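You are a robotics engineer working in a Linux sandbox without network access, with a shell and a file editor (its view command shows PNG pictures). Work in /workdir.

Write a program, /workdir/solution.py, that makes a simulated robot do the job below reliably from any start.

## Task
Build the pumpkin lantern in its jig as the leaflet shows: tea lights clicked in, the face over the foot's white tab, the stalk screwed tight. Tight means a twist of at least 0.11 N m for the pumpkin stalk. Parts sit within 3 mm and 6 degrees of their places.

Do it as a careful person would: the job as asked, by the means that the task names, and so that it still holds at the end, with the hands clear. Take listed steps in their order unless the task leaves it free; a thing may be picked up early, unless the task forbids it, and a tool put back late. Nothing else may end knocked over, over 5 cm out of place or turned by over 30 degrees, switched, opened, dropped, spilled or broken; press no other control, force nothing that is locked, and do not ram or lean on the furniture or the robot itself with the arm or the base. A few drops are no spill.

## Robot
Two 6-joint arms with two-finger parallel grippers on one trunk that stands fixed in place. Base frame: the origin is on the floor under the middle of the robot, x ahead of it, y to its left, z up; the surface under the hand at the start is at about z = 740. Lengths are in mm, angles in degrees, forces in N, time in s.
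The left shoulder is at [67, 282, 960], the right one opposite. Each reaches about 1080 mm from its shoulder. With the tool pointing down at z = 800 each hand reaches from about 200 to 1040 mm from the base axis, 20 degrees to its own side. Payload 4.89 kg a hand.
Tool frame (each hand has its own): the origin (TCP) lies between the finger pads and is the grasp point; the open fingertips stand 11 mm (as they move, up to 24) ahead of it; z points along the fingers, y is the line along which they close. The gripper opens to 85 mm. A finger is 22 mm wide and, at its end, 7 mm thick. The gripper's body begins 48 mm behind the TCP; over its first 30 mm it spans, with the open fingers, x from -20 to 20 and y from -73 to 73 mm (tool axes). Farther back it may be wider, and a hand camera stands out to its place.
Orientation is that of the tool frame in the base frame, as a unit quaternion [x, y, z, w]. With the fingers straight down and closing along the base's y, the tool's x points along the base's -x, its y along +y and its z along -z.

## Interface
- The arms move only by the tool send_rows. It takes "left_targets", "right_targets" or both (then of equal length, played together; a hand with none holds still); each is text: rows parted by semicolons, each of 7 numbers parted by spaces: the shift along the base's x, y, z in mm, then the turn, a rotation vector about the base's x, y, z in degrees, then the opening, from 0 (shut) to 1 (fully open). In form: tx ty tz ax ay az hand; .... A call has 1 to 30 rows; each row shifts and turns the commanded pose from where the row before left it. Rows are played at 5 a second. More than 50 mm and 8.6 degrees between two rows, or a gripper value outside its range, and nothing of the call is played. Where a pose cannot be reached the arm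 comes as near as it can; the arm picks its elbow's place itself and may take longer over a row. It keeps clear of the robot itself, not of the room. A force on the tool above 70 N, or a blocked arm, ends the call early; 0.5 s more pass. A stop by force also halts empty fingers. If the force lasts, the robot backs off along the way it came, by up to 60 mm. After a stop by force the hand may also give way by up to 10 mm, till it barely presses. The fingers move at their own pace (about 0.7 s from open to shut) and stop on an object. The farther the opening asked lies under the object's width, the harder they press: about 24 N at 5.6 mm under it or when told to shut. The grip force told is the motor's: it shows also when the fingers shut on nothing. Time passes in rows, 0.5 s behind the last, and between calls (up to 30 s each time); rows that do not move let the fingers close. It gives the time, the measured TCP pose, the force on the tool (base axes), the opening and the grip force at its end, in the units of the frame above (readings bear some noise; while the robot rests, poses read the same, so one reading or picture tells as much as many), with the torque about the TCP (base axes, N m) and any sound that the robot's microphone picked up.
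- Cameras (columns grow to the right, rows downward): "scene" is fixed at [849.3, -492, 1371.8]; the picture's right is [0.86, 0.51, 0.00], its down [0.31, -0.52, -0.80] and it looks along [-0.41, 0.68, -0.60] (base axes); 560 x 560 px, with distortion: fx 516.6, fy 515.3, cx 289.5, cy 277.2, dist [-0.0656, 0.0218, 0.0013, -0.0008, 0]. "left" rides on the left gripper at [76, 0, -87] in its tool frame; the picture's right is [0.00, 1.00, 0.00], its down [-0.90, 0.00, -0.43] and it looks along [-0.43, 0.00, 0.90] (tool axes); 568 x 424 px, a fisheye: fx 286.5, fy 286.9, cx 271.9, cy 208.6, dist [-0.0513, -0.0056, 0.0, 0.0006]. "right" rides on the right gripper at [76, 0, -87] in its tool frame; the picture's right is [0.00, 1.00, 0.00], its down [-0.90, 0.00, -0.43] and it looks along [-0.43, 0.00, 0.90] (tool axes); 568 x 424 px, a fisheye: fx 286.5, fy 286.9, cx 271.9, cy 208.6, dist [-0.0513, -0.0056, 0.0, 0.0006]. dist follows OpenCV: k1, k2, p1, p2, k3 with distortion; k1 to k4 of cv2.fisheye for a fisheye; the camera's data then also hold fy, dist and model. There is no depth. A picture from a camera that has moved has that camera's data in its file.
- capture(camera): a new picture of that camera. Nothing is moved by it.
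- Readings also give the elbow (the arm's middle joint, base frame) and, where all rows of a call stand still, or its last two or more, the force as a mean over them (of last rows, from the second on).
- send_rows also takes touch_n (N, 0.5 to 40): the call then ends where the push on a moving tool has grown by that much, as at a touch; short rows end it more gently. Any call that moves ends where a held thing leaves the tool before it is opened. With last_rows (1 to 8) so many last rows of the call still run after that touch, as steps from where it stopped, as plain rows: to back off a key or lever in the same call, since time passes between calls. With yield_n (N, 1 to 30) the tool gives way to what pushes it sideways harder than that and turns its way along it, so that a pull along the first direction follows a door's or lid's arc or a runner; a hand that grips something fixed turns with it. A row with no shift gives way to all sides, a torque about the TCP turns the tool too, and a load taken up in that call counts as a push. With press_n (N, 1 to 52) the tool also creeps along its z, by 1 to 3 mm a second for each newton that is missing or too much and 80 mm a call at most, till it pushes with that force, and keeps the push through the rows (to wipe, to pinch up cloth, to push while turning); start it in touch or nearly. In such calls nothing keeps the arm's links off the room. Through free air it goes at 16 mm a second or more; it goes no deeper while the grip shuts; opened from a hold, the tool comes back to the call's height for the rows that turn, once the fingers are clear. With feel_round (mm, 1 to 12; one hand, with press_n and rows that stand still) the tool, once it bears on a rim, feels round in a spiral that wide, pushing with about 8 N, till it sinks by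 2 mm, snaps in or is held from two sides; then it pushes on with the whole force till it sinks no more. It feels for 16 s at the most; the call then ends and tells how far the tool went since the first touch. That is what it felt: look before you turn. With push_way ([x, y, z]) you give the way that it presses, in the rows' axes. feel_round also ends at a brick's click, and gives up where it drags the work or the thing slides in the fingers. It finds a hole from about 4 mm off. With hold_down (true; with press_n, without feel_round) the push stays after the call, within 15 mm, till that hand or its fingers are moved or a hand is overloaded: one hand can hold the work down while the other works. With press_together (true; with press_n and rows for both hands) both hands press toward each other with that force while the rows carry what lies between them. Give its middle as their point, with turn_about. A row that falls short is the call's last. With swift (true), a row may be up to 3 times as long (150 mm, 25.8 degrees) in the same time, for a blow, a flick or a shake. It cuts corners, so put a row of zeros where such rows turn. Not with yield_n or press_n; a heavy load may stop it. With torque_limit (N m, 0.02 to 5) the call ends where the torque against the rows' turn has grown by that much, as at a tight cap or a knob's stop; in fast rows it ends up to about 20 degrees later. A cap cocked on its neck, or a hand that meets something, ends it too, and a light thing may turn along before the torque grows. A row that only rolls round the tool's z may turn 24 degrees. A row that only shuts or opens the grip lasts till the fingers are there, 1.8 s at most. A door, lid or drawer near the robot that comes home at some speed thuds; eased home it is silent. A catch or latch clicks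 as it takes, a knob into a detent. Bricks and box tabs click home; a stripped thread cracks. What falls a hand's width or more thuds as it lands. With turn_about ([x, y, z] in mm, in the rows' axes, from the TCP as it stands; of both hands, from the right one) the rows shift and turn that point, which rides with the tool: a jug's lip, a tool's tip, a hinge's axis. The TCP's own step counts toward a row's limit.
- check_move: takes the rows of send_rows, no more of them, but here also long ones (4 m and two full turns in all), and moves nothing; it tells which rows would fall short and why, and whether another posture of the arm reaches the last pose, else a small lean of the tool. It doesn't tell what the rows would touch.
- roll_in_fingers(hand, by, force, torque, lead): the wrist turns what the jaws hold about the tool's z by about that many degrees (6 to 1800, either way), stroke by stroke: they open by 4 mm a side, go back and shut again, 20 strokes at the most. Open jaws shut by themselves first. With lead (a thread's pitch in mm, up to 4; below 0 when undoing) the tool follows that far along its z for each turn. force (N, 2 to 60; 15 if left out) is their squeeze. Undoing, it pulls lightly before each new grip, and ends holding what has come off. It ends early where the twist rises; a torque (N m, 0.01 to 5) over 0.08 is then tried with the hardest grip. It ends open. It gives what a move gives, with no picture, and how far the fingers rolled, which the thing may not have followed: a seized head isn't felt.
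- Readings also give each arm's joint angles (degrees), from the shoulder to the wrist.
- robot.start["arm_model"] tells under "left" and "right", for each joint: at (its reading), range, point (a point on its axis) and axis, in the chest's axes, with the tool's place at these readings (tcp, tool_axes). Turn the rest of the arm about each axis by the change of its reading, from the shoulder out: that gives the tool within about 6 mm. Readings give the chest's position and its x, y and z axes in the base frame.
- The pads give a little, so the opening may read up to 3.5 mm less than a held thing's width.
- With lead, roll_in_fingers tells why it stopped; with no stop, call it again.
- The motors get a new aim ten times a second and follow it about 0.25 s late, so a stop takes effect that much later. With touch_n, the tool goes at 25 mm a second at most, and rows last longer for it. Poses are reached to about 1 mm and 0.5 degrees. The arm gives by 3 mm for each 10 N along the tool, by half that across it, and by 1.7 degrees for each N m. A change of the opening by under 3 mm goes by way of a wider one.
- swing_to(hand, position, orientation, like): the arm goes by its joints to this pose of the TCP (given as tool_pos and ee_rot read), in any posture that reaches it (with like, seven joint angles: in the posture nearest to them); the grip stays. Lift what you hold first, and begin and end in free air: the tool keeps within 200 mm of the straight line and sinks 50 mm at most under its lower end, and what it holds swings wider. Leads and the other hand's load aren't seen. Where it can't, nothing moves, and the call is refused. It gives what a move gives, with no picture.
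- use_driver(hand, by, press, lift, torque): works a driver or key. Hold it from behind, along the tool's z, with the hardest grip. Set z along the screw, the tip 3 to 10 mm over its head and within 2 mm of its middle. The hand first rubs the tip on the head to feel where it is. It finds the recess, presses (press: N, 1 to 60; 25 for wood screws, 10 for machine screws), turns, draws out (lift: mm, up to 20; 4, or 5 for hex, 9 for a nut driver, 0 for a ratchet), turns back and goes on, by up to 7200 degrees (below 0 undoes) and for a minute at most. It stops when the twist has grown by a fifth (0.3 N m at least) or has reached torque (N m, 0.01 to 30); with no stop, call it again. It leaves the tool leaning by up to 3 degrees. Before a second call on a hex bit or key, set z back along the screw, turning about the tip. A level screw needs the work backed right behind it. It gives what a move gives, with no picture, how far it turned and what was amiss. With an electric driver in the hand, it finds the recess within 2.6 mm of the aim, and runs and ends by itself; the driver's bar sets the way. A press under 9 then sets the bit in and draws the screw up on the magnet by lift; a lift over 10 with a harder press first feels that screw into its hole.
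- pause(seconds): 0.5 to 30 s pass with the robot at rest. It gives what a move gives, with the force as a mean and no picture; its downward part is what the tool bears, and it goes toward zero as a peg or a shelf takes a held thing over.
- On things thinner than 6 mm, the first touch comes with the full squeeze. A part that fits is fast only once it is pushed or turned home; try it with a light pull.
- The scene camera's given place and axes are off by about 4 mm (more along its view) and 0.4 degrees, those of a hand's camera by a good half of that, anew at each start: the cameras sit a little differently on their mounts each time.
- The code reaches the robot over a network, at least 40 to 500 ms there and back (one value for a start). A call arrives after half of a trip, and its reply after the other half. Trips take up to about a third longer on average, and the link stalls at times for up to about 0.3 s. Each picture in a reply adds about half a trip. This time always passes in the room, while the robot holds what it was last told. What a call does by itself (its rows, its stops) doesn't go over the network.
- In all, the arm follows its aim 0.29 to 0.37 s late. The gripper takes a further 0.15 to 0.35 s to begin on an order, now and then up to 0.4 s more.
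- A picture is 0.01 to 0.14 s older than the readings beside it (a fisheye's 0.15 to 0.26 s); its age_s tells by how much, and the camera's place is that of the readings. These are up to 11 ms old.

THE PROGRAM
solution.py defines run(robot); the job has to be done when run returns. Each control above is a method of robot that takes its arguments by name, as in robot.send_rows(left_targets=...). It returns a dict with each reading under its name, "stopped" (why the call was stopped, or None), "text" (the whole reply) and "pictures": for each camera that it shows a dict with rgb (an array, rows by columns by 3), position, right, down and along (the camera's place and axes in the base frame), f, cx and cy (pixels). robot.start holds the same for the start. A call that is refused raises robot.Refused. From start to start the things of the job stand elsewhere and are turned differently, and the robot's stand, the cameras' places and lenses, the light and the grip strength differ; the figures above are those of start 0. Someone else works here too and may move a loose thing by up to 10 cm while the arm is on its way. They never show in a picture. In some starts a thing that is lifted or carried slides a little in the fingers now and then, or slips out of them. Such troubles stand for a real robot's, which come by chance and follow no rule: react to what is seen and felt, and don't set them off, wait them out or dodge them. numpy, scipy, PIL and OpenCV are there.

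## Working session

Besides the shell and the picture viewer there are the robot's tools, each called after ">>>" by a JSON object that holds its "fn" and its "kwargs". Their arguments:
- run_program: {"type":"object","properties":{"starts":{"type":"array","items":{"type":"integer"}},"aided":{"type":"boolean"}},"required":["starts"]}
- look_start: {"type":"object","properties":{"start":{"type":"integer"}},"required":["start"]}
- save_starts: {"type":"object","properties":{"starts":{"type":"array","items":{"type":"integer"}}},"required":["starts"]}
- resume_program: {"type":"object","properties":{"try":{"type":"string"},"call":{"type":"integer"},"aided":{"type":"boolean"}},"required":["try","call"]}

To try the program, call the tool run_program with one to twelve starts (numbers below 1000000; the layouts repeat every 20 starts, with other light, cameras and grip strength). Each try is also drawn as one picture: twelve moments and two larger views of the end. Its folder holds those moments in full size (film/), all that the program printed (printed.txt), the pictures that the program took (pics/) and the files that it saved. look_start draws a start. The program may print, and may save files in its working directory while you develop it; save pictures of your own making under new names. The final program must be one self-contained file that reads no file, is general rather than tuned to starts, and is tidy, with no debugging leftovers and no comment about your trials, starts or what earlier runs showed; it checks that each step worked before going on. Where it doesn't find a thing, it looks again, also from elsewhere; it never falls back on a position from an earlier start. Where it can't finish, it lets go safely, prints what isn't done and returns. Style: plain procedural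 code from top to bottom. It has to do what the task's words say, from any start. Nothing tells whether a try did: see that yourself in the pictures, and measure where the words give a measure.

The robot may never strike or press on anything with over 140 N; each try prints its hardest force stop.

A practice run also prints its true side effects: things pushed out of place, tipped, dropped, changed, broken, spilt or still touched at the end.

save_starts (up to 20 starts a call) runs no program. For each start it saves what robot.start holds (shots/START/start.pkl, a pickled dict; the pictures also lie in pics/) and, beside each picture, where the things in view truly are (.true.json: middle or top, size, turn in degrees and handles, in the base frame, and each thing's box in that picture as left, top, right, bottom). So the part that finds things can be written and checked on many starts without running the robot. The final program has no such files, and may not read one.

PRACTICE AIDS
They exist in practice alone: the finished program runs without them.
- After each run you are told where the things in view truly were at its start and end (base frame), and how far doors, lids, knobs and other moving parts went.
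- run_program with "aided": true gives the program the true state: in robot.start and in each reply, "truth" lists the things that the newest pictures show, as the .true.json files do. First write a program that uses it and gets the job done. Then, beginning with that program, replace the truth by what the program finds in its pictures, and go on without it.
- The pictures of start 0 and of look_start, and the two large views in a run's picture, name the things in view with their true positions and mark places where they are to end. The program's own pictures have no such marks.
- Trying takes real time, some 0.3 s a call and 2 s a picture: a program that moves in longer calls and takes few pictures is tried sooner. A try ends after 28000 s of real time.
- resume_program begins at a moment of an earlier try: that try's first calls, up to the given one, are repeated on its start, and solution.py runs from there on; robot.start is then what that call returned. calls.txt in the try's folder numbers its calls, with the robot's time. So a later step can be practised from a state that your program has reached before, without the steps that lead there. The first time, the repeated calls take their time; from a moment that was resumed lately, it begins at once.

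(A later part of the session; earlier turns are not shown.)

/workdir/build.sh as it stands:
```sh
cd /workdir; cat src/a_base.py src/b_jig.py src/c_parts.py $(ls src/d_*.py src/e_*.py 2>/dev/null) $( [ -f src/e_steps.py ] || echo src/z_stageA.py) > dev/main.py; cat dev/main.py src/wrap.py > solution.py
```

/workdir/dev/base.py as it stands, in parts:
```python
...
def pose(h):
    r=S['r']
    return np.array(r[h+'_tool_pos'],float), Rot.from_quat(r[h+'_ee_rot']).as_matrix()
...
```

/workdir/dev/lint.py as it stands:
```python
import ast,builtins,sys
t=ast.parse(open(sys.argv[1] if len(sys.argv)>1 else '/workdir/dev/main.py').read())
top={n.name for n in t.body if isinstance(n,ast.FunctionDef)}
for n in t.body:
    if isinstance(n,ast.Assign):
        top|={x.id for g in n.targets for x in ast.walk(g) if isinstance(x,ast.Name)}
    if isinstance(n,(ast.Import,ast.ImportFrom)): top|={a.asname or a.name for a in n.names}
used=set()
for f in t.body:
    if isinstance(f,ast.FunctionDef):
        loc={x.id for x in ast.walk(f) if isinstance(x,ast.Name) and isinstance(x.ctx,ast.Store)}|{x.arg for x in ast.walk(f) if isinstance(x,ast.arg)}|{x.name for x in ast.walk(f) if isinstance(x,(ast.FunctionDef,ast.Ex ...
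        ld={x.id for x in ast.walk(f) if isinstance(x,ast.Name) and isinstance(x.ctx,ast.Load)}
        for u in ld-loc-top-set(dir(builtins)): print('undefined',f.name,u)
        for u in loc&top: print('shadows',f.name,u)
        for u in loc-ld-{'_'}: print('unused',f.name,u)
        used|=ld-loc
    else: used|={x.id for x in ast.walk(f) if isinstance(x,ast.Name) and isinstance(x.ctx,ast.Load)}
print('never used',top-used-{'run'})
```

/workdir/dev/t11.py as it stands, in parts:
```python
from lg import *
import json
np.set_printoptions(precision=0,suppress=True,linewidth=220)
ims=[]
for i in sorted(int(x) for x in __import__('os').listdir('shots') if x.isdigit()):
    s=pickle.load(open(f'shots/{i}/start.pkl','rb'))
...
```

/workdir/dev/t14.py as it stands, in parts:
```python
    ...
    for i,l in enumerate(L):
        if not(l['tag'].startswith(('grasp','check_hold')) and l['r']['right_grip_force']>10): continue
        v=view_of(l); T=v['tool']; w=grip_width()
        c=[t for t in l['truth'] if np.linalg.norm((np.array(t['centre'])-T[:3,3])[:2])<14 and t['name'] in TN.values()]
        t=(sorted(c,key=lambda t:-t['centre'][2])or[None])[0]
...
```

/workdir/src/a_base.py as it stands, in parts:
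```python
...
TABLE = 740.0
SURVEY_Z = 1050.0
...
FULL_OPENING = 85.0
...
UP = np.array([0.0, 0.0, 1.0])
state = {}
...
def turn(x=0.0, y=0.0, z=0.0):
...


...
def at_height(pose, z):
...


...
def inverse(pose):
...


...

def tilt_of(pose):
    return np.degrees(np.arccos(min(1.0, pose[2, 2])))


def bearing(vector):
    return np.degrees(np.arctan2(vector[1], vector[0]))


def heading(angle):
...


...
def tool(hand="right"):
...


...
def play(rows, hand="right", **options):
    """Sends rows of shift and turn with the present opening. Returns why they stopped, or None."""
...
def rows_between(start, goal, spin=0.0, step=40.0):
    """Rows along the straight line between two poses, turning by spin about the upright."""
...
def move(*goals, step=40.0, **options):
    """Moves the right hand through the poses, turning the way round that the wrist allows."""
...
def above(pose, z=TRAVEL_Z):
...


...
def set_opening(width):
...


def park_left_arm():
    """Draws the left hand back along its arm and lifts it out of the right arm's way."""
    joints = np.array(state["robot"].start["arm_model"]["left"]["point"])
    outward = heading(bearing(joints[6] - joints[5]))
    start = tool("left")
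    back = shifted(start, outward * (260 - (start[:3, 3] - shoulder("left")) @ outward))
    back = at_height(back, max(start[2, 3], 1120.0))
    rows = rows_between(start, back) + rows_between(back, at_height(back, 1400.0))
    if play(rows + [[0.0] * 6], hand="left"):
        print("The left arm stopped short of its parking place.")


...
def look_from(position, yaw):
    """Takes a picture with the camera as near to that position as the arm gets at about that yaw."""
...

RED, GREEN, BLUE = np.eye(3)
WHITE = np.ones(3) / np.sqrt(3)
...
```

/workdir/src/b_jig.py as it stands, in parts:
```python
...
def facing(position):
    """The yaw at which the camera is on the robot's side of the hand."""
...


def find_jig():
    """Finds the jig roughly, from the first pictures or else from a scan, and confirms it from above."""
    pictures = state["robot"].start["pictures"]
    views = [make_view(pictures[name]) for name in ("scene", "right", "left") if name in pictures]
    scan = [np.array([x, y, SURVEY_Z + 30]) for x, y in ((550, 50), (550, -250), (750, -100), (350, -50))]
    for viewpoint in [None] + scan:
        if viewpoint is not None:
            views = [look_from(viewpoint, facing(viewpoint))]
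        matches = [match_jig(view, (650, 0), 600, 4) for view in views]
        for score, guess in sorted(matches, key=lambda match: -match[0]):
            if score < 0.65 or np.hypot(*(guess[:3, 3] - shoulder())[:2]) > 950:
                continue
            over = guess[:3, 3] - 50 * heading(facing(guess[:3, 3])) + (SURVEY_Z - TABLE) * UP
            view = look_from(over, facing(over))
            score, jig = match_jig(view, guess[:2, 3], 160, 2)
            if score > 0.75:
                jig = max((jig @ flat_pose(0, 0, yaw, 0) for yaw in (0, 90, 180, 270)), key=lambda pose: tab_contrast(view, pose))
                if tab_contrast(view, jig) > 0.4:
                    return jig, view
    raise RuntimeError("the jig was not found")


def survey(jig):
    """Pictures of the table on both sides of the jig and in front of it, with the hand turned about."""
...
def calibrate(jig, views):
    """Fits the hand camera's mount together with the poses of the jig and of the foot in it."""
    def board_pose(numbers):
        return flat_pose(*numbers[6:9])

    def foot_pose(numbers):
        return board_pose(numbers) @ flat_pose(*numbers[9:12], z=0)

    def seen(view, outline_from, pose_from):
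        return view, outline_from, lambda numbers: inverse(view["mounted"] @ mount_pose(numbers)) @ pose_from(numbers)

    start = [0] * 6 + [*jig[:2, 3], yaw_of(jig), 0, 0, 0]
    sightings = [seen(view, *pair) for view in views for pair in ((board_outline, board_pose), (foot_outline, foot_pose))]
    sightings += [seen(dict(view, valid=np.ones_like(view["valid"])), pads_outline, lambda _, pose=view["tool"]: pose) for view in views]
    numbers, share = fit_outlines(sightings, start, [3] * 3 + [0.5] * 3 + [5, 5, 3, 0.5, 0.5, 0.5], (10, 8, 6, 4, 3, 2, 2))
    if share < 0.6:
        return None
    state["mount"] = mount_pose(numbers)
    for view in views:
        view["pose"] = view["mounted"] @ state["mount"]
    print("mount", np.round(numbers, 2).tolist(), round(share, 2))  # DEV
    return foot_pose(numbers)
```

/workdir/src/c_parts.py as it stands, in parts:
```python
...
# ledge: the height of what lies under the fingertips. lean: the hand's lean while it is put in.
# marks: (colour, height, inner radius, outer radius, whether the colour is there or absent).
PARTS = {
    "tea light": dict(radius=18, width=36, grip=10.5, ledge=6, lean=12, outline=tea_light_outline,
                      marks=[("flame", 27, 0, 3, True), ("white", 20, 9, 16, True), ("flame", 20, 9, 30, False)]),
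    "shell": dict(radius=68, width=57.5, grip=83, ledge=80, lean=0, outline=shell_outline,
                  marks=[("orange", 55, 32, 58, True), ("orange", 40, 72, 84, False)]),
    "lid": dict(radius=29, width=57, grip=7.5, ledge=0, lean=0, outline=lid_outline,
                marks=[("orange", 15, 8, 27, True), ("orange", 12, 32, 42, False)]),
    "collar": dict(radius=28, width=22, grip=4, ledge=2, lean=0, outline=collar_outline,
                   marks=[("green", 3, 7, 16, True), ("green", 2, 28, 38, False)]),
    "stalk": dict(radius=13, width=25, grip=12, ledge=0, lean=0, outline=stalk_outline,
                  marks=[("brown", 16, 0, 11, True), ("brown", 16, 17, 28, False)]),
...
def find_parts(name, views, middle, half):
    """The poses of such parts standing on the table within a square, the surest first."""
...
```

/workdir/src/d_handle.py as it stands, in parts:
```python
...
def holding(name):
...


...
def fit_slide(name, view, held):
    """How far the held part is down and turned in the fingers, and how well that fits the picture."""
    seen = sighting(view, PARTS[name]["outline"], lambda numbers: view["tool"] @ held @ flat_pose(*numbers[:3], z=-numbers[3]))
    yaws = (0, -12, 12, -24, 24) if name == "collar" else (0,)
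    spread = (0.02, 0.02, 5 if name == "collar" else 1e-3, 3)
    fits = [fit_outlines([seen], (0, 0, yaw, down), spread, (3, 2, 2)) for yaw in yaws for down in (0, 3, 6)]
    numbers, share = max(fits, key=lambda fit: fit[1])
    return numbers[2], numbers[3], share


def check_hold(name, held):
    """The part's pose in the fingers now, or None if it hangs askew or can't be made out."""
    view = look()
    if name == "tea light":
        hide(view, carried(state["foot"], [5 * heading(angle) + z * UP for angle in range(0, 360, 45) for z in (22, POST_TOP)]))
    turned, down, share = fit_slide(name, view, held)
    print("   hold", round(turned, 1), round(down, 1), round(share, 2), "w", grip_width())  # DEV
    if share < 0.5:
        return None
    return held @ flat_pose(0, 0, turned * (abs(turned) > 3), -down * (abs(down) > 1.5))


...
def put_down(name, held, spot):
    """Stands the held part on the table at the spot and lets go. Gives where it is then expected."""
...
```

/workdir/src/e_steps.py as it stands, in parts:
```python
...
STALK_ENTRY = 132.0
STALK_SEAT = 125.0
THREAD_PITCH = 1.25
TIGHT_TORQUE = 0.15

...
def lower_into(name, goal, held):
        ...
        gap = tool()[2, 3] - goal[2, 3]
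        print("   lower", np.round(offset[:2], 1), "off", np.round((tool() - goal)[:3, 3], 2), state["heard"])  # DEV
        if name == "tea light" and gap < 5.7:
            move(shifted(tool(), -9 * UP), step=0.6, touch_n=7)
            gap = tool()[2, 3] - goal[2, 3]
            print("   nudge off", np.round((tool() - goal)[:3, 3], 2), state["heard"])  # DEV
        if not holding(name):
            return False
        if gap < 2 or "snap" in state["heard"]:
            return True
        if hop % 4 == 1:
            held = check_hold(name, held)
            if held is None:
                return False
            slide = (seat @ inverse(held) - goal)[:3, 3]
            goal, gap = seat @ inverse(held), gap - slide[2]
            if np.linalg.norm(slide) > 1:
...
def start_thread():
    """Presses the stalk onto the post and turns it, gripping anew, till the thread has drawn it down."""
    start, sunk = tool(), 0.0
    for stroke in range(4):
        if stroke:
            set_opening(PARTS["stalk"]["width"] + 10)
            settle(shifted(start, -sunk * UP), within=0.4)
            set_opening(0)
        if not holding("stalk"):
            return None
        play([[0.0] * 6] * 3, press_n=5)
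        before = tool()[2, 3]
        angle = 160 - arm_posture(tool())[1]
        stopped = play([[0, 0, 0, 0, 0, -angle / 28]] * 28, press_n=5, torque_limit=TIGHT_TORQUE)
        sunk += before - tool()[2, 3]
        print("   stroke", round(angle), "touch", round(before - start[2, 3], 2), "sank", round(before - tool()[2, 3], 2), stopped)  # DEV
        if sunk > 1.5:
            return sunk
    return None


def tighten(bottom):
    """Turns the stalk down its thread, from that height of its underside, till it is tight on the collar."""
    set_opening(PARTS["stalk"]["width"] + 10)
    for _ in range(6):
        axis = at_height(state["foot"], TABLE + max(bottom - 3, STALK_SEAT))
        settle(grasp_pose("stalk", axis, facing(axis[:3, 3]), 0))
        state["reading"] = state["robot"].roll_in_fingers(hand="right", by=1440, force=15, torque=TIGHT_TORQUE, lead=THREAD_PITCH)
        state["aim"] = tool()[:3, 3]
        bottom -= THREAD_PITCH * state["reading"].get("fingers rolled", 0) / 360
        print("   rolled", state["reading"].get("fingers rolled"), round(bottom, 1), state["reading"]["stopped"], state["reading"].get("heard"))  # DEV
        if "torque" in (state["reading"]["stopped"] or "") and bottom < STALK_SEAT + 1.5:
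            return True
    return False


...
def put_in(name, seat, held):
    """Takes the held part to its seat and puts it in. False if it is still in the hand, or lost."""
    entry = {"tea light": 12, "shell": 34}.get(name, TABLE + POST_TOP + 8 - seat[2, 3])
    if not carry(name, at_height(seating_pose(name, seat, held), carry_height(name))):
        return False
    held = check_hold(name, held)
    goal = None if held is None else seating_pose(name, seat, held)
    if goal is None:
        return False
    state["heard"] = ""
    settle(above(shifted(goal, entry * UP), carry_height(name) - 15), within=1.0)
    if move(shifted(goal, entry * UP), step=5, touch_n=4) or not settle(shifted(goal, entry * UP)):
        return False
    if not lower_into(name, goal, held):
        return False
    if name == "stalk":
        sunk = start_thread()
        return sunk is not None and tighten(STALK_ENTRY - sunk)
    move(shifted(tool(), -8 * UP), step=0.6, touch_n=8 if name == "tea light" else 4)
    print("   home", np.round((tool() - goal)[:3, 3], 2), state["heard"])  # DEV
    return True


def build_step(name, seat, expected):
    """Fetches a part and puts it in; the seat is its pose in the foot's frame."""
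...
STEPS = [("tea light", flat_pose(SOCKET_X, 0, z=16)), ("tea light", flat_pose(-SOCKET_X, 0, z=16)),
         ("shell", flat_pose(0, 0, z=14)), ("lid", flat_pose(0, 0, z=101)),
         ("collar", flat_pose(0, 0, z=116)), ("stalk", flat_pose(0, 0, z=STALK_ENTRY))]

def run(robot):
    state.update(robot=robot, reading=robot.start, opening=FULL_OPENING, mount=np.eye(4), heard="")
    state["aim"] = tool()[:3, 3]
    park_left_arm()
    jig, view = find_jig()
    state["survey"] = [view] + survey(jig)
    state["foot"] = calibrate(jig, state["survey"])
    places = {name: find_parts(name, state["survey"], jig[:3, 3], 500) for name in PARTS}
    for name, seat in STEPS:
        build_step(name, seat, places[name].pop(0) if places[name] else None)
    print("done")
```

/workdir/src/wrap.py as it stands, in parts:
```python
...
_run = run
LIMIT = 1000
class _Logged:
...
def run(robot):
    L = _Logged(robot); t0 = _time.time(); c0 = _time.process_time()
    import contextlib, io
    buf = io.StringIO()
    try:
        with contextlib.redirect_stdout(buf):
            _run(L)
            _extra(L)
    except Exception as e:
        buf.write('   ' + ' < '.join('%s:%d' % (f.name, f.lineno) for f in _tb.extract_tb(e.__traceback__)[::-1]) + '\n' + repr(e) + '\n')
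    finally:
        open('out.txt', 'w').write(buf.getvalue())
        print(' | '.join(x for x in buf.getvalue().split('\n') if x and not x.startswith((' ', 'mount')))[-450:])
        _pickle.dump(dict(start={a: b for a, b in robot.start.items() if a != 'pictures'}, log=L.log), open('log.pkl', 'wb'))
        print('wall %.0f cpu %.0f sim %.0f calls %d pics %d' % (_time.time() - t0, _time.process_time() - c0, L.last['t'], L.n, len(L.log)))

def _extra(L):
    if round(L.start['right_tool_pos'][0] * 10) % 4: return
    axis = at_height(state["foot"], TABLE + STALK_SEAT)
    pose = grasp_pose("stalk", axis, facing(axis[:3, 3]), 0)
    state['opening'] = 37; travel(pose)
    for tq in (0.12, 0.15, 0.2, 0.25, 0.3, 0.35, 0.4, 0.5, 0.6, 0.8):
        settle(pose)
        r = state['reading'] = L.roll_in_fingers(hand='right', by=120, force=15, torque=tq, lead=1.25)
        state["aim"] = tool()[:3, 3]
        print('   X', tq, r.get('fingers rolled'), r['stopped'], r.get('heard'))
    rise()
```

```bash
cd /workdir
python3 - <<'E'
def sub(f,a,b):
    s=open(f).read(); assert s.count(a)==1,(f,a,s.count(a)); open(f,'w').write(s.replace(a,b))
sub('src/d_handle.py','spread = (0.02, 0.02,','spread = (0.05, 0.05,')
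sub('src/d_handle.py','    if share < 0.5:\n','    if share < 0.45:\n')
sub('src/a_base.py','''def tilt_of(pose):
    return np.degrees(np.arccos(min(1.0, pose[2, 2])))


''','')
sub('src/a_base.py','RED, GREEN, BLUE = np.eye(3)','RED, _, BLUE = np.eye(3)')
sub('src/a_base.py','''def park_left_arm():
    """Draws the left hand back along its arm and lifts it out of the right arm's way."""
    joints = np.array(state["robot"].start["arm_model"]["left"]["point"])
    outward = heading(bearing(joints[6] - joints[5]))
    start = tool("left")
''','''def park_left_arm(jig):
    """Draws the left hand back along its arm and lifts it out of the right arm's way.

    A hand that is behind the jig is in nobody's way, and may be among furniture, so it stays.
    """
    start = tool("left")
    if (inverse(jig) @ start)[1, 3] > 150:
        return
    joints = np.array(state["robot"].start["arm_model"]["left"]["point"])
    outward = heading(bearing(joints[6] - joints[5]))
''')
sub('src/a_base.py','''    rows = rows_between(start, back) + rows_between(back, at_height(back, 1400.0))
    if play(rows + [[0.0] * 6], hand="left"):
''','''    rows = rows_between(start, back, step=20) + rows_between(back, at_height(back, 1400.0), step=20)
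    if play(rows + [[0.0] * 6], hand="left", touch_n=10):
''')
sub('src/b_jig.py','((550, 50), (550, -250), (750, -100), (350, -50))','((550, -100), (450, -350), (750, -200), (350, -150))')
sub('src/b_jig.py','''            over = guess[:3, 3] - 50 * heading(facing(guess[:3, 3])) + (SURVEY_Z - TABLE) * UP
            view = look_from(over, facing(over))
''','''            beside = guess[:3, 3] + turn(z=facing(guess[:3, 3])) @ (-50, -120, SURVEY_Z - TABLE)
            view = look_from(beside, facing(beside))
''')
sub('src/b_jig.py','and confirms it from above.','and confirms it from close by.')
sub('src/b_jig.py','''    if share < 0.6:
        return None
''','''    if share < 0.6:
        raise RuntimeError("the jig could not be measured")
''')
s=open('src/c_parts.py').read()
s=s.replace('ledge=6, lean=12, outline','ledge=6, lean=12, slack=3, outline').replace('ledge=80, lean=0, outline','ledge=80, lean=0, slack=5, outline').replace('grip=7.5, ledge=0, lean=0, outline','grip=7.5, ledge=0, lean=0, slack=3, outline').replace('ledge=2, lean=0, outline','ledge=2, lean=0, slack=3.5, outline').replace('grip=12, ledge=0, lean=0, outline','grip=12, ledge=0, lean=0, slack=2, outline')
s=s.replace("# marks: (colour","# slack: a touch within this height of its seat is the seat, since any rim is higher.\n# marks: (colour")
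open('src/c_parts.py','w').write(s)
sub('src/e_steps.py','if gap < 2 or "snap"','if gap < PARTS[name]["slack"] or "snap"')
sub('src/e_steps.py','TIGHT_TORQUE = 0.15','TIGHT_TORQUE = 0.18')
s=open('src/e_steps.py').read()
a=s.index('def run(robot)')
s=s[:a]+'''def set_up():
    """Finds the jig, makes room, calibrates the camera and gives the places of the parts in sight."""
    jig, view = find_jig()
    park_left_arm(jig)
    state["survey"] = [view] + survey(jig)
    state["foot"] = calibrate(jig, state["survey"])
    return {name: find_parts(name, state["survey"], jig[:3, 3], 500) for name in PARTS}


def withdraw():
    """Stands what the hand still holds back on the table, and lifts the hand clear."""
    try:
        if state["load"] and holding(state["load"][0]):
            put_down(*state["load"])
        move(above(tool(), SURVEY_Z))
    except (RuntimeError, state["robot"].Refused) as trouble:
        print(f"The hand could not be cleared: {trouble}.")


def run(robot):
    state.update(robot=robot, reading=robot.start, opening=FULL_OPENING, mount=np.eye(4), heard="", load=None)
    state["aim"] = tool()[:3, 3]
    done = 0
    try:
        places = set_up()
        for name, seat in STEPS:
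            build_step(name, seat, places[name].pop(0) if places[name] else None)
            done += 1
        print("The lantern is built.")
    except (RuntimeError, robot.Refused) as trouble:
        print(f"Stopped: {trouble}. Not done: {', '.join(name for name, _ in STEPS[done:])}.")
    withdraw()
'''
s=s.replace('''            continue
        if not direct:''','''            continue
        state["load"] = name, held, part
        if not direct:''')
s=s.replace('''        sunk = start_thread()
        return sunk is not None and tighten(STALK_ENTRY - sunk)
''','''        sunk = start_thread()
        if sunk is not None:
            tighten(STALK_ENTRY - sunk)
        return sunk is not None
''')
s=s.replace('''    set_opening(PARTS["stalk"]["width"] + 10)
    for _ in range(6):''','''    set_opening(PARTS["stalk"]["width"] + 10)
    for _ in range(6):''')
s=s.replace('''bottom < STALK_SEAT + 1.5:
            return True
    return False
''','''bottom < STALK_SEAT + 1.5:
            return
    raise RuntimeError("the stalk did not come tight")
''')
open('src/e_steps.py','w').write(s)
s=open('src/wrap.py').read(); s=s[:s.index('\ndef _extra')].replace("            _extra(L)\n","").replace('LIMIT = 1000','LIMIT = 1200')
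s=s.replace("""print(' | '.join(x for x in buf.getvalue().split('\\n') if x and not x.startswith((' ', 'mount')))[-450:])""","""print(' | '.join(x for x in buf.getvalue().split('\\n') if x and not x.startswith((' ', 'mount')) and ' t ' not in x)[-300:])""")
open('src/wrap.py','w').write(s)
E
sh build.sh; python3 dev/lint.py | grep -v eye;  OMP_NUM_THREADS=1 python3 dev/t14.py 'runs/01[34]_*' | head -12; tail -5 src/wrap.py
```

```text
shadows reachable _
shadows settle _
shadows jig_pattern _
shadows match_jig _
shadows calibrate _
shadows find_parts _
shadows choose_grasp _
shadows tighten _
shadows build_step _
shadows run _
never used {'_'}
tea light
 down  [ 0.7  0.2  0.2 -0.2  0.7  1.1  0.5 -0.   0.8  0.2  0.8  0.2  0.5  0.2 -0.6 -0.9 -0.3  5.   5.5  0.6  0.4  0.6  2.5  0.3  0.2 -1.4 -1.7  0.7  1.7 -0.3 -0.4  0.1 -1.3  1.1 -0.1  0.6  0.5  0.7  0.5
  0.2  0.2 -0.3  0.2]
 true  [ 0.1 -0.1  0.  -0.5  0.2 -0.4 -0.1 -0.4  0.3  0.4 -0.1 -0.1  0.7  0.5 -0.2  0.1  0.2  4.2  4.4 -0.6 -0.1  0.3  2.4  0.  -0.3 -0.8 -0.2 -0.3  0.2 -0.5 -0.  -0.1  0.7 -0.5 -0.1  0.2 -0.2 -0.3  0.6
  0.2  0.5  0.  -0. ]
 share [87 92 84 86 87 86 89 93 92 94 88 85 92 92 69 74 80 94 91 88 90 87 91 78 93 77 53 82 87 72 90 80 63 81 91 93 89 82 94 73 93 89 93]
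shell
 down  [-0.5 -0.1 -1.  -0.4 -0.8 -0.5 -0.6 -0.2 -0.7  1.2  2.   3.6 -0.8 -0.9 -0.4 -0.1 -0.5 -0.2 -0.7  0.1]
 true  [ 0.9 -0.6  0.7 -0.4  0.9 -0.6  0.9 -1.  -0.8  0.4  2.7  3.1  0.5 -0.6  0.6  1.   0.7 -0.3 -0.2  1.4]
 share [ 88  64  96  70  92  93  95  85  93  69  72  68  84 100  73  70  91  83 100  66]
lid
 down  [-0.3 -0.2 -0.5 -0.5 -0.4 -0.  -0.2 -0.1 -0.  -1.1  0.1 -0.6 -0.1  0.3 -0.2 -0.5  0.1 -0.4 -0.1]
    finally:
        open('out.txt', 'w').write(buf.getvalue())
        print(' | '.join(x for x in buf.getvalue().split('\n') if x and not x.startswith((' ', 'mount')) and ' t ' not in x)[-300:])
        _pickle.dump(dict(start={a: b for a, b in robot.start.items() if a != 'pictures'}, log=L.log), open('log.pkl', 'wb'))
        print('wall %.0f cpu %.0f sim %.0f calls %d pics %d' % (_time.time() - t0, _time.process_time() - c0, L.last['t'], L.n, len(L.log)))
```

>>> {"fn": "save_starts", "kwargs": {"starts": [35,55,20,28,1015]}}

```text
shots/35: start.pkl, pics/000_scene.true.json, pics/000_right.true.json, pics/000_left.true.json
shots/55: start.pkl, pics/000_scene.true.json, pics/000_right.true.json, pics/000_left.true.json
shots/20: start.pkl, pics/000_scene.true.json, pics/000_right.true.json, pics/000_left.true.json
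shots/28: start.pkl, pics/000_scene.true.json, pics/000_right.true.json, pics/000_left.true.json
shots/1015: start.pkl, pics/000_scene.true.json, pics/000_right.true.json, pics/000_left.true.json
```

```bash
cd /workdir; sed -i 's/^RED, _, BLUE = np.eye(3)/RED, BLUE = np.eye(3)[[0, 2]]/' src/a_base.py; sh build.sh; python3 dev/lint.py | grep -v eye; OMP_NUM_THREADS=1 python3 dev/t11.py | grep "^\(0\|8\|15\|20\|28\|35\|55\|1015\) " | cut -c1-200
```

```text
never used set()
0 -45.0 [597. 152.] L [ 469.  306. 1052.] [ -3. -11.   0. 113. 102.  90.  -3.] jig: sh [-569. -190.] el [-619. -254. 1376.] tool [-200.   19.] R [ 606. -104. 1038.]
8 -90.0 [ 480. -265.] L [ 560.  -14. 1003.] [ 29.  24.   0.  82. 105.  90.  29.] jig: sh [-685. -420.] el [-597. -277. 1349.] tool [-251.   80.] R [ 469. -582. 1036.]
15 -45.0 [597.  10.] L [ 728.  302. 1050.] [-1. 25.  0. 73. 98. 90. -1.] jig: sh [-670.  -90.] el [-546.   33. 1346.] tool [-114.  299.] R [ 638. -261.  985.]
20 -45.0 [597. 152.] L [ 455.  327. 1031.] [ -6. -13.   0. 118. 105.  90.  -6.] jig: sh [-569. -190.] el [-625. -269. 1375.] tool [-224.   23.] R [ 553.  -94. 1017.]
28 -90.0 [ 480. -265.] L [ 560.   -2. 1032.] [ 28.  22.   0.  80. 102.  90.  28.] jig: sh [-685. -420.] el [-605. -285. 1356.] tool [-263.   80.] R [ 497. -536. 1013.]
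35 -45.0 [597.  10.] L [ 351.  165. 1037.] [ 21. -16.   0. 119. 103.  90.  21.] jig: sh [-669.  -90.] el [-777. -146. 1368.] tool [-284.  -64.] R [ 601. -249. 1074.]
55 -45.0 [597.  10.] L [ 372.  109. 1027.] [ 27.  -8.   0. 114. 107.  90.  27.] jig: sh [-670.  -90.] el [-720. -115. 1381.] tool [-229.  -89.] R [ 688. -254. 1028.]
1015 -45.0 [597.  10.] L [ 370.  119. 1057.] [ 26. -10.   0. 112. 102.  90.  26.] jig: sh [-670.  -90.] el [-737. -123. 1379.] tool [-238.  -84.] R [ 616. -351. 1042.]
```

>>> {"fn": "run_program", "kwargs": {"starts": [20,25,28,30,31,33,35,37,38,39,23,29], "aided": true}}

```text
start 20: the program ran to its end; ended at 661 s after 242 calls; force stops 0; side effects: none; picture: runs/016_start20/film.png
truly, at the start (base frame, mm): pumpkin shell middle [463.0, 272.0, 786.0], turned -10.0 degrees; pumpkin lid middle [428.0, 84.0, 748.0], turned 122.0 degrees; leaf collar middle [584.0, -50.0, 744.0], turned 114.0 degrees; tea light middle [662.0, -89.0, 759.0], turned -173.0 degrees; tea light middle [716.0, -33.0, 759.0], turned 58.0 degrees; pumpkin stalk middle [485.0, 3.0, 756.0], turned -135.0 degrees; ball of twine middle [522.0, 418.0, 776.0], turned -46.0 degrees; lantern foot middle [588.0, 143.0, 811.0], turned -45.0 degrees; ghost middle [813.0, -233.0, 778.0], turned -45.0 degrees; leaflet middle [792.0, 275.0, 873.0], turned -49.0 degrees; house side middle [866.0, -180.0, 779.0], turned -45.0 degrees; slotted block middle [866.0, -180.0, 748.0], turned -45.0 degrees; door gable middle [919.0, -127.0, 811.0], turned -45.0 degrees
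truly, at the end (base frame, mm): pumpkin shell middle [598.0, 151.0, 800.0], turned -44.0 degrees; pumpkin lid middle [597.0, 151.0, 848.0], turned 66.0 degrees; leaf collar middle [595.0, 152.0, 860.0], turned 172.0 degrees; tea light middle [615.0, 135.0, 775.0], turned 115.0 degrees; tea light middle [580.0, 169.0, 775.0], turned 162.0 degrees; pumpkin stalk middle [598.0, 152.0, 881.0], turned -67.0 degrees; lantern foot middle [588.0, 143.0, 811.0], turned -44.0 degrees; leaflet middle [792.0, 275.0, 873.0], turned -49.0 degrees; ball of twine middle [522.0, 418.0, 776.0], turned -46.0 degrees
The lantern is built.
wall 980 cpu 22 sim 661 calls 242 pics 43

start 25: the program ran to its end; ended at 694 s after 298 calls; force stops 0; side effects: none; picture: runs/016_start25/film.png
truly, at the start (base frame, mm): pumpkin shell middle [540.0, -30.0, 786.0], turned 130.0 degrees; pumpkin lid middle [374.0, 182.0, 748.0], turned 49.0 degrees; leaf collar middle [800.0, -113.0, 744.0], turned 153.0 degrees; tea light middle [504.0, 183.0, 759.0], turned -153.0 degrees; tea light middle [707.0, -39.0, 759.0], turned -141.0 degrees; pumpkin stalk middle [795.0, 105.0, 756.0], turned 86.0 degrees; ball of twine middle [529.0, 327.0, 776.0], turned -56.0 degrees; lantern foot middle [624.0, 107.0, 811.0], turned -45.0 degrees; ghost middle [849.0, -269.0, 778.0], turned -45.0 degrees; house side middle [902.0, -216.0, 779.0], turned -45.0 degrees; slotted block middle [902.0, -216.0, 748.0], turned -45.0 degrees
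truly, at the end (base frame, mm): pumpkin shell middle [633.0, 117.0, 800.0], turned -45.0 degrees; pumpkin lid middle [632.0, 117.0, 848.0], turned -80.0 degrees; leaf collar middle [631.0, 115.0, 860.0], turned -116.0 degrees; tea light middle [651.0, 99.0, 775.0], turned 74.0 degrees; tea light middle [615.0, 134.0, 775.0], turned -46.0 degrees; pumpkin stalk middle [633.0, 117.0, 881.0], turned 135.0 degrees; lantern foot middle [624.0, 107.0, 811.0], turned -44.0 degrees; ball of twine middle [529.0, 327.0, 776.0], turned -56.0 degrees
The lantern is built.
wall 1111 cpu 25 sim 694 calls 298 pics 50

start 28: the program ran to its end; ended at 664 s after 274 calls; force stops 0; side effects: none; picture: runs/016_start28/film.png
truly, at the start (base frame, mm): pumpkin shell middle [424.0, -120.0, 786.0], turned -88.0 degrees; pumpkin lid middle [272.0, -155.0, 748.0], turned 67.0 degrees; leaf collar middle [295.0, -286.0, 744.0], turned 77.0 degrees; tea light middle [324.0, -378.0, 759.0], turned 107.0 degrees; tea light middle [470.0, -538.0, 759.0], turned 83.0 degrees; pumpkin stalk middle [547.0, -477.0, 756.0], turned 131.0 degrees; door gable middle [510.0, -690.0, 811.0], turned -90.0 degrees; ball of twine middle [626.0, -54.0, 776.0], turned -86.0 degrees; house side middle [435.0, -690.0, 779.0], turned -90.0 degrees; ghost middle [360.0, -690.0, 778.0], turned -90.0 degrees; slotted block middle [435.0, -690.0, 748.0], turned -90.0 degrees; leaflet middle [729.0, -352.0, 873.0], turned -85.0 degrees; ball of twine middle [665.0, 330.0, 1067.0], turned -130.0 degrees; lantern foot middle [467.0, -265.0, 811.0], turned -90.0 degrees; garden base middle [480.0, -885.0, 748.0], turned -90.0 degrees
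truly, at the end (base frame, mm): pumpkin shell middle [480.0, -265.0, 800.0], turned -88.0 degrees; pumpkin lid middle [480.0, -265.0, 848.0], turned -62.0 degrees; leaf collar middle [482.0, -262.0, 860.0], turned 55.0 degrees; tea light middle [480.0, -290.0, 775.0], turned -50.0 degrees; tea light middle [480.0, -240.0, 775.0], turned 150.0 degrees; pumpkin stalk middle [480.0, -265.0, 881.0], turned -81.0 degrees; lantern foot middle [467.0, -265.0, 811.0], turned -90.0 degrees; leaflet middle [729.0, -352.0, 873.0], turned -85.0 degrees; ball of twine middle [626.0, -54.0, 776.0], turned -86.0 degrees
The lantern is built.
wall 1008 cpu 23 sim 664 calls 274 pics 48

start 30: the program ran to its end; ended at 674 s after 291 calls; force stops 0; side effects: none; picture: runs/016_start30/film.png
truly, at the start (base frame, mm): pumpkin shell middle [430.0, -116.0, 786.0], turned 47.0 degrees; pumpkin lid middle [276.0, -147.0, 748.0], turned 133.0 degrees; leaf collar middle [559.0, -506.0, 744.0], turned -11.0 degrees; tea light middle [597.0, -363.0, 759.0], turned 153.0 degrees; tea light middle [326.0, -421.0, 759.0], turned 113.0 degrees; pumpkin stalk middle [262.0, -315.0, 756.0], turned -68.0 degrees; ghost middle [360.0, -740.0, 778.0], turned -90.0 degrees; house side middle [435.0, -740.0, 779.0], turned -90.0 degrees; house roof middle [310.0, -935.0, 789.0], turned -90.0 degrees; door gable middle [510.0, -740.0, 811.0], turned -90.0 degrees; slotted block middle [435.0, -740.0, 748.0], turned -90.0 degrees; ball of twine middle [584.0, -87.0, 776.0], turned -85.0 degrees; ball of twine middle [665.0, 280.0, 1067.0], turned -130.0 degrees; garden base middle [480.0, -935.0, 748.0], turned -90.0 degrees; ball of twine middle [665.0, 380.0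, 1067.0], turned 160.0 degrees; lantern foot middle [467.0, -315.0, 811.0], turned -90.0 degrees
truly, at the end (base frame, mm): pumpkin shell middle [481.0, -315.0, 800.0], turned -90.0 degrees; pumpkin lid middle [480.0, -315.0, 848.0], turned -1.0 degrees; leaf collar middle [481.0, -313.0, 860.0], turned 56.0 degrees; tea light middle [480.0, -340.0, 775.0], turned 62.0 degrees; tea light middle [480.0, -290.0, 775.0], turned 137.0 degrees; pumpkin stalk middle [480.0, -315.0, 881.0], turned 151.0 degrees; lantern foot middle [467.0, -315.0, 811.0], turned -89.0 degrees; ball of twine middle [584.0, -87.0, 776.0], turned -85.0 degrees; leaflet middle [755.0, -317.0, 873.0], turned -87.0 degrees
The shell is not where it was; looking around. | The lantern is built.
wall 1049 cpu 25 sim 674 calls 291 pics 52

start 31: the program ran to its end; ended at 669 s after 310 calls; force stops 0; side effects: none; picture: runs/016_start31/film.png
truly, at the start (base frame, mm): pumpkin shell middle [392.0, 195.0, 786.0], turned 25.0 degrees; pumpkin lid middle [367.0, -106.0, 748.0], turned 144.0 degrees; leaf collar middle [270.0, -52.0, 744.0], turned -88.0 degrees; tea light middle [582.0, 67.0, 759.0], turned -168.0 degrees; tea light middle [290.0, -175.0, 759.0], turned 86.0 degrees; pumpkin stalk middle [396.0, -195.0, 756.0], turned -120.0 degrees; ball of twine middle [542.0, 229.0, 776.0], turned -80.0 degrees; door gable middle [510.0, -390.0, 811.0], turned -90.0 degrees; leaflet middle [721.0, -45.0, 873.0], turned -90.0 degrees; house side middle [435.0, -390.0, 779.0], turned -90.0 degrees; lantern foot middle [467.0, 35.0, 811.0], turned -90.0 degrees; slotted block middle [435.0, -390.0, 748.0], turned -90.0 degrees; ghost middle [360.0, -390.0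, 778.0], turned -90.0 degrees; ball of twine middle [665.0, 630.0, 1067.0], turned -130.0 degrees
truly, at the end (base frame, mm): pumpkin shell middle [479.0, 34.0, 800.0], turned -89.0 degrees; pumpkin lid middle [479.0, 35.0, 848.0], turned 137.0 degrees; leaf collar middle [478.0, 37.0, 860.0], turned 126.0 degrees; tea light middle [480.0, 10.0, 775.0], turned 94.0 degrees; tea light middle [480.0, 60.0, 775.0], turned 121.0 degrees; pumpkin stalk middle [480.0, 35.0, 881.0], turned -4.0 degrees; lantern foot middle [467.0, 35.0, 811.0], turned -89.0 degrees; ball of twine middle [542.0, 229.0, 776.0], turned -80.0 degrees; leaflet middle [721.0, -45.0, 873.0], turned -90.0 degrees
The tea light is not where it was; looking around. | The lantern is built.
wall 1053 cpu 23 sim 669 calls 310 pics 51

start 33: the program ran to its end; ended at 647 s after 245 calls; force stops 0; side effects: none; picture: runs/016_start33/film.png
truly, at the start (base frame, mm): pumpkin shell middle [531.0, 235.0, 786.0], turned 59.0 degrees; pumpkin lid middle [599.0, -108.0, 748.0], turned 155.0 degrees; leaf collar middle [696.0, -155.0, 744.0], turned -72.0 degrees; tea light middle [555.0, -3.0, 759.0], turned 46.0 degrees; tea light middle [477.0, 82.0, 759.0], turned 125.0 degrees; pumpkin stalk middle [775.0, -51.0, 756.0], turned -81.0 degrees; ball of twine middle [639.0, 334.0, 776.0], turned -57.0 degrees; ghost middle [884.0, -304.0, 778.0], turned -45.0 degrees; house side middle [937.0, -251.0, 779.0], turned -45.0 degrees; lantern foot middle [659.0, 72.0, 811.0], turned -45.0 degrees; slotted block middle [937.0, -251.0, 748.0], turned -45.0 degrees; door gable middle [990.0, -198.0, 811.0], turned -45.0 degrees
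truly, at the end (base frame, mm): pumpkin shell middle [668.0, 81.0, 800.0], turned -44.0 degrees; pumpkin lid middle [668.0, 81.0, 848.0], turned 45.0 degrees; leaf collar middle [670.0, 79.0, 860.0], turned -45.0 degrees; tea light middle [686.0, 64.0, 775.0], turned -70.0 degrees; tea light middle [650.0, 99.0, 775.0], turned -143.0 degrees; pumpkin stalk middle [668.0, 81.0, 881.0], turned 15.0 degrees; lantern foot middle [659.0, 72.0, 811.0], turned -44.0 degrees; leaflet middle [916.0, 192.0, 873.0], turned -51.0 degrees; ball of twine middle [639.0, 334.0, 776.0], turned -57.0 degrees
The shell is not where it was; looking around. | The lantern is built.
wall 967 cpu 24 sim 647 calls 245 pics 48

start 35: the program ran to its end; ended at 623 s after 275 calls; force stops 0; side effects: none; picture: runs/016_start35/film.png
truly, at the start (base frame, mm): pumpkin shell middle [376.0, -11.0, 786.0], turned 126.0 degrees; pumpkin lid middle [606.0, -158.0, 748.0], turned 154.0 degrees; leaf collar middle [729.0, -84.0, 744.0], turned -93.0 degrees; tea light middle [614.0, -289.0, 759.0], turned -18.0 degrees; tea light middle [761.0, 16.0, 759.0], turned 8.0 degrees; pumpkin stalk middle [718.0, -173.0, 756.0], turned -116.0 degrees; ball of twine middle [501.0, 210.0, 776.0], turned -21.0 degrees; ghost middle [813.0, -375.0, 778.0], turned -45.0 degrees; house side middle [866.0, -322.0, 779.0], turned -45.0 degrees; lantern foot middle [588.0, 1.0, 811.0], turned -45.0 degrees; door gable middle [919.0, -269.0, 811.0], turned -45.0 degrees; slotted block middle [866.0, -322.0, 748.0], turned -45.0 degrees
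truly, at the end (base frame, mm): pumpkin shell middle [597.0, 10.0, 800.0], turned -45.0 degrees; pumpkin lid middle [597.0, 10.0, 848.0], turned 57.0 degrees; leaf collar middle [596.0, 8.0, 860.0], turned -118.0 degrees; tea light middle [615.0, -7.0, 775.0], turned -135.0 degrees; tea light middle [580.0, 28.0, 775.0], turned 11.0 degrees; pumpkin stalk middle [598.0, 11.0, 881.0], turned 28.0 degrees; lantern foot middle [588.0, 1.0, 811.0], turned -44.0 degrees; ball of twine middle [501.0, 210.0, 776.0], turned -21.0 degrees
The collar is not where it was; looking around. | The lantern is built.
wall 958 cpu 25 sim 623 calls 275 pics 48

start 37: the program ran to its end; ended at 922 s after 352 calls; force stops 0; side effects: none; picture: runs/016_start37/film.png
truly, at the start (base frame, mm): pumpkin shell middle [499.0, 308.0, 786.0], turned -10.0 degrees; pumpkin lid middle [698.0, -18.0, 748.0], turned -65.0 degrees; leaf collar middle [584.0, -67.0, 744.0], turned -109.0 degrees; tea light middle [924.0, 72.0, 759.0], turned 45.0 degrees; tea light middle [431.0, 157.0, 759.0], turned 63.0 degrees; pumpkin stalk middle [792.0, 155.0, 756.0], turned 28.0 degrees; ball of twine middle [551.0, 439.0, 776.0], turned -47.0 degrees; lantern foot middle [624.0, 178.0, 811.0], turned -45.0 degrees; ghost middle [849.0, -198.0, 778.0], turned -45.0 degrees; house side middle [902.0, -145.0, 779.0], turned -45.0 degrees; ball of twine middle [272.0, 810.0, 1067.0], turned -155.0 degrees
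truly, at the end (base frame, mm): pumpkin shell middle [632.0, 187.0, 800.0], turned -45.0 degrees; pumpkin lid middle [633.0, 187.0, 848.0], turned -58.0 degrees; leaf collar middle [632.0, 190.0, 860.0], turned 99.0 degrees; tea light middle [615.0, 205.0, 775.0], turned 148.0 degrees; pumpkin stalk middle [633.0, 188.0, 881.0], turned 64.0 degrees; lantern foot middle [624.0, 178.0, 811.0], turned -45.0 degrees; ball of twine middle [551.0, 439.0, 776.0], turned -47.0 degrees
The shell is not where it was; looking around. | The shell slipped out of the fingers. | The shell is not where it was; looking around. | The lantern is built.
wall 1300 cpu 26 sim 922 calls 352 pics 64

start 38: the program ran to its end; ended at 663 s after 271 calls; force stops 0; side effects: none; picture: runs/016_start38/film.png
truly, at the start (base frame, mm): pumpkin shell middle [501.0, 184.0, 786.0], turned -103.0 degrees; pumpkin lid middle [583.0, -61.0, 748.0], turned -89.0 degrees; leaf collar middle [686.0, -209.0, 744.0], turned -105.0 degrees; tea light middle [734.0, -126.0, 759.0], turned -17.0 degrees; tea light middle [790.0, -39.0, 759.0], turned -133.0 degrees; pumpkin stalk middle [789.0, 167.0, 756.0], turned 102.0 degrees; ball of twine middle [638.0, 299.0, 776.0], turned -45.0 degrees; lantern foot middle [659.0, 72.0, 811.0], turned -45.0 degrees; leaflet middle [860.0, 313.0, 873.0], turned -41.0 degrees; ghost middle [884.0, -304.0, 778.0], turned -45.0 degrees; house side middle [937.0, -251.0, 779.0], turned -45.0 degrees
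truly, at the end (base frame, mm): pumpkin shell middle [669.0, 80.0, 800.0], turned -44.0 degrees; pumpkin lid middle [668.0, 81.0, 848.0], turned 7.0 degrees; leaf collar middle [671.0, 82.0, 860.0], turned 28.0 degrees; tea light middle [686.0, 64.0, 775.0], turned -85.0 degrees; pumpkin stalk middle [668.0, 81.0, 881.0], turned -159.0 degrees; lantern foot middle [659.0, 72.0, 811.0], turned -44.0 degrees; ball of twine middle [638.0, 299.0, 776.0], turned -45.0 degrees; leaflet middle [860.0, 313.0, 873.0], turned -41.0 degrees
The lantern is built.
wall 1067 cpu 23 sim 663 calls 271 pics 47

start 39: the program ran to its end; ended at 670 s after 274 calls; force stops 0; side effects: none; picture: runs/016_start39/film.png
truly, at the start (base frame, mm): pumpkin shell middle [356.0, 211.0, 786.0], turned -86.0 degrees; pumpkin lid middle [341.0, -106.0, 748.0], turned -79.0 degrees; leaf collar middle [543.0, -183.0, 744.0], turned -48.0 degrees; tea light middle [440.0, -113.0, 759.0], turned 176.0 degrees; tea light middle [284.0, -6.0, 759.0], turned 124.0 degrees; pumpkin stalk middle [469.0, -238.0, 756.0], turned -146.0 degrees; door gable middle [510.0, -390.0, 811.0], turned -90.0 degrees; house side middle [435.0, -390.0, 779.0], turned -90.0 degrees; ball of twine middle [599.0, 236.0, 776.0], turned -90.0 degrees; slotted block middle [435.0, -390.0, 748.0], turned -90.0 degrees; leaflet middle [749.0, -585.0, 873.0], turned -90.0 degrees; leaflet middle [773.0, -36.0, 873.0], turned -91.0 degrees; ghost middle [360.0, -390.0, 778.0], turned -90.0 degrees; lantern foot middle [467.0, 35.0, 811.0], turned -90.0 degrees; ball of twine middle [665.0, 630.0, 1067.0], turned -130.0 degrees; garden base middle [480.0, -585.0, 748.0], turned -90.0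 degrees
truly, at the end (base frame, mm): pumpkin shell middle [479.0, 35.0, 800.0], turned -90.0 degrees; pumpkin lid middle [480.0, 35.0, 848.0], turned -99.0 degrees; leaf collar middle [482.0, 34.0, 860.0], turned -18.0 degrees; tea light middle [480.0, 60.0, 775.0], turned -141.0 degrees; tea light middle [480.0, 10.0, 775.0], turned -45.0 degrees; pumpkin stalk middle [480.0, 35.0, 881.0], turned -4.0 degrees; lantern foot middle [467.0, 35.0, 811.0], turned -89.0 degrees; ball of twine middle [599.0, 236.0, 776.0], turned -90.0 degrees; leaflet middle [773.0, -36.0, 873.0], turned -91.0 degrees
The shell is not where it was; looking around. | The lantern is built.
wall 1031 cpu 21 sim 670 calls 274 pics 49

start 23: the program ran to its end; ended at 708 s after 288 calls; force stops 0; side effects: none; picture: runs/016_start23/film.png
truly, at the start (base frame, mm): pumpkin shell middle [520.0, 265.0, 786.0], turned -55.0 degrees; pumpkin lid middle [291.0, 23.0, 748.0], turned -103.0 degrees; leaf collar middle [497.0, -71.0, 744.0], turned -97.0 degrees; tea light middle [355.0, 141.0, 759.0], turned -40.0 degrees; tea light middle [503.0, -217.0, 759.0], turned -22.0 degrees; pumpkin stalk middle [425.0, -46.0, 756.0], turned -89.0 degrees; door gable middle [560.0, -340.0, 811.0], turned -90.0 degrees; house side middle [485.0, -340.0, 779.0], turned -90.0 degrees; ball of twine middle [649.0, 318.0, 776.0], turned -97.0 degrees; slotted block middle [485.0, -340.0, 748.0], turned -90.0 degrees; ghost middle [410.0, -340.0, 778.0], turned -90.0 degrees; lantern foot middle [517.0, 85.0, 811.0], turned -90.0 degrees; garden base middle [530.0, -535.0, 748.0], turned -90.0 degrees; leaflet middle [799.0, -535.0, 873.0], turned -90.0 degrees; house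 roof middle [360.0, -535.0, 789.0], turned -90.0 degrees; leaflet middle [844.0, 36.0, 873.0], turned -98.0 degrees
truly, at the end (base frame, mm): pumpkin shell middle [530.0, 85.0, 800.0], turned -89.0 degrees; pumpkin lid middle [530.0, 85.0, 848.0], turned 112.0 degrees; leaf collar middle [530.0, 82.0, 860.0], turned -89.0 degrees; tea light middle [530.0, 60.0, 775.0], turned 158.0 degrees; tea light middle [530.0, 110.0, 775.0], turned 33.0 degrees; pumpkin stalk middle [530.0, 85.0, 881.0], turned 61.0 degrees; lantern foot middle [517.0, 85.0, 811.0], turned -89.0 degrees; ball of twine middle [649.0, 318.0, 776.0], turned -97.0 degrees
The shell is not where it was; looking around. | The lantern is built.
wall 1105 cpu 22 sim 708 calls 288 pics 48

start 29: the program ran to its end; ended at 776 s after 300 calls; force stops 0; side effects: none; picture: runs/016_start29/film.png
truly, at the start (base frame, mm): pumpkin shell middle [428.0, 161.0, 786.0], turned -82.0 degrees; pumpkin lid middle [538.0, 59.0, 748.0], turned -128.0 degrees; leaf collar middle [859.0, -3.0, 744.0], turned -17.0 degrees; tea light middle [730.0, 0.0, 759.0], turned -53.0 degrees; tea light middle [671.0, -179.0, 759.0], turned 43.0 degrees; pumpkin stalk middle [587.0, -85.0, 756.0], turned -151.0 degrees; ball of twine middle [582.0, 347.0, 776.0], turned -53.0 degrees; lantern foot middle [659.0, 143.0, 811.0], turned -45.0 degrees
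truly, at the end (base frame, mm): pumpkin shell middle [668.0, 152.0, 800.0], turned -45.0 degrees; pumpkin lid middle [668.0, 151.0, 848.0], turned -89.0 degrees; leaf collar middle [670.0, 150.0, 860.0], turned -44.0 degrees; tea light middle [650.0, 169.0, 775.0], turned -37.0 degrees; tea light middle [686.0, 135.0, 775.0], turned 127.0 degrees; pumpkin stalk middle [668.0, 152.0, 881.0], turned -168.0 degrees; lantern foot middle [659.0, 143.0, 811.0], turned -44.0 degrees; ball of twine middle [582.0, 347.0, 776.0], turned -53.0 degrees
The collar is not where it was; looking around. | The lantern is built.
wall 1181 cpu 22 sim 776 calls 300 pics 51
```

```bash
cd /workdir; cp dev/main.py dev/main_016.py; cat > dev/st.py <<'E'
import sys,glob,re,numpy as np
for run in sorted(glob.glob(sys.argv[1])):
    txt=open(run+'/out.txt').read(); parts=re.split(r'\n(?=[\w ]+ t \d)',txt); o=[]
    for p in parts[1:]:
        nm=p[:3]; c=re.search(r'cost ([\d.]+)',p); h=re.search(r'hover .*\] ([\d.]+)',p); s=nm
        if 'not where' in p: s+='?'
        if c and float(c.group(1))>3 : s+=' c%.0f'%float(c.group(1))
        if 'direct False' in p: s+=' fetch'
        if h and float(h.group(1))<0.7: s+=' h'+h.group(1)
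        n=p.count('   lower'); s+=' L%d'%n if n>2 else ''
        hs=[float(x) for x in re.findall(r'hold \S+ \S+ ([\d.]+)',p)]
        if hs and min(hs)<0.58: s+=' hold%.2f'%min(hs)
        dn=[float(x) for x in re.findall(r'hold \S+ (\S+) ',p)]
        if dn and max(np.abs(dn))>1.5: s+=' dn%.1f'%max(dn,key=abs)
        ss=re.findall(r'sits .*\[(.*)\] ([\d.]+) turned (\S+)',p)
        for a,b,t in ss:
            d=np.hypot(*map(float,a.split()))
            if d>2 or float(b)<0.62 or abs(float(t))>=2: s+=' sit(%.1f,%s,%s)'%(d,b,t)
        if 'slipped' in p: s+=' SLIP'
        if not ss: s+=' -'
        o.append(s)
    mv=open(run+'/moves.txt').read()
    print(run[-7:],' | '.join(x for x in o if len(x)>3),'LEANT' if 'leant' in mv else '',set(re.findall(r"'heard': '?([^'}]*)",mv))-{'snap'} or '', set(re.findall(r"stopped in row \d+ \(\w+ hand\): (?!the force on the tool changed|the held)([^;{]{0,50})",mv)) or '')
E
python3 dev/st.py 'runs/016_*'; for i in 30 33 39; do grep -A7 "^shell t" runs/016_start$i/out.txt | grep "cand\|shell\|hover" | head -6 | tr -s ' ' | tr '\n' '|'; grep -m1 "cand shell" runs/016_start$i/out.txt; done
```

```text
start20    
start23 she h0.21 - | she? sit(2.6,1.0,0.0) | lid c5   
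start25 she dn5.3 sit(2.2,1.0,2.3) | col L4 sit(0.6,0.74,-2.4) | sta c6 fetch -   
start28 col c5 fetch - | col L3 hold0.54   
start29 tea c3 hold0.57 | tea dn6.4 | she L5 sit(1.6,1.0,-2.4) sit(2.0,1.0,0.1) | col c5 fetch h0.67 - | col? | sta c5  {'thud'} 
start30 tea c4 | tea dn2.5 | she h0.21 - | she? sit(2.6,0.95,-0.3) | col hold0.51 | sta c8 fetch h0.65 -   
start31 tea h0.21 - | tea? L3 | lid L3 | col h0.67 L4 hold0.49 | sta sit(2.8,0.9,0.0)   
start33 tea h0.69 dn2.8 | she h0.19 - | she? | col h0.61 hold0.57   
start35 tea c4 | col - | col?   
start37 tea c8 fetch - | tea c3 dn5.7 | she h0.15 - | she? SLIP - | she? L4 dn2.1 sit(1.1,0.98,-2.8) sit(2.0,1.0,0.4) | col c3 | sta c6 fetch -   
start38 sta c9 fetch - | sta hold0.56 sit(2.1,0.82,0.0)   
start39 she h0.14 - | she? L3 | lid sit(1.0,0.56,0.0) | sta sit(2.5,0.79,0.0)   
shell t 195.9| cand shell [ 430.4 -116.1] 1.0 0.91 0.91| grasp shell cost 1.05 yaw 59 direct True| hover [ 429.35 -118.13] 0.21|shell t 212.3| cand shell [ 439.3 -145.4] 1.0 0.85 0.86|   cand shell [ 430.1 -115.7] 1.0 0.69 0.86
shell t 204.7| cand shell [530.7 235.4] 1.0 0.94 0.89| grasp shell cost 0.69 yaw 94 direct True| hover [527.95 232.48] 0.19|shell t 223.1|The shell is not where it was; looking around.|   cand shell [530.7 235.9] 1.0 0.94 0.75
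shell t 191.6| cand shell [355.7 211.8] 1.0 0.94 0.93| grasp shell cost 0.05 yaw 75 direct True| hover [352.48 213.56] 0.14|shell t 210.9|The shell is not where it was; looking around.|   cand shell [355.5 211.7] 1.0 0.67 0.92
```

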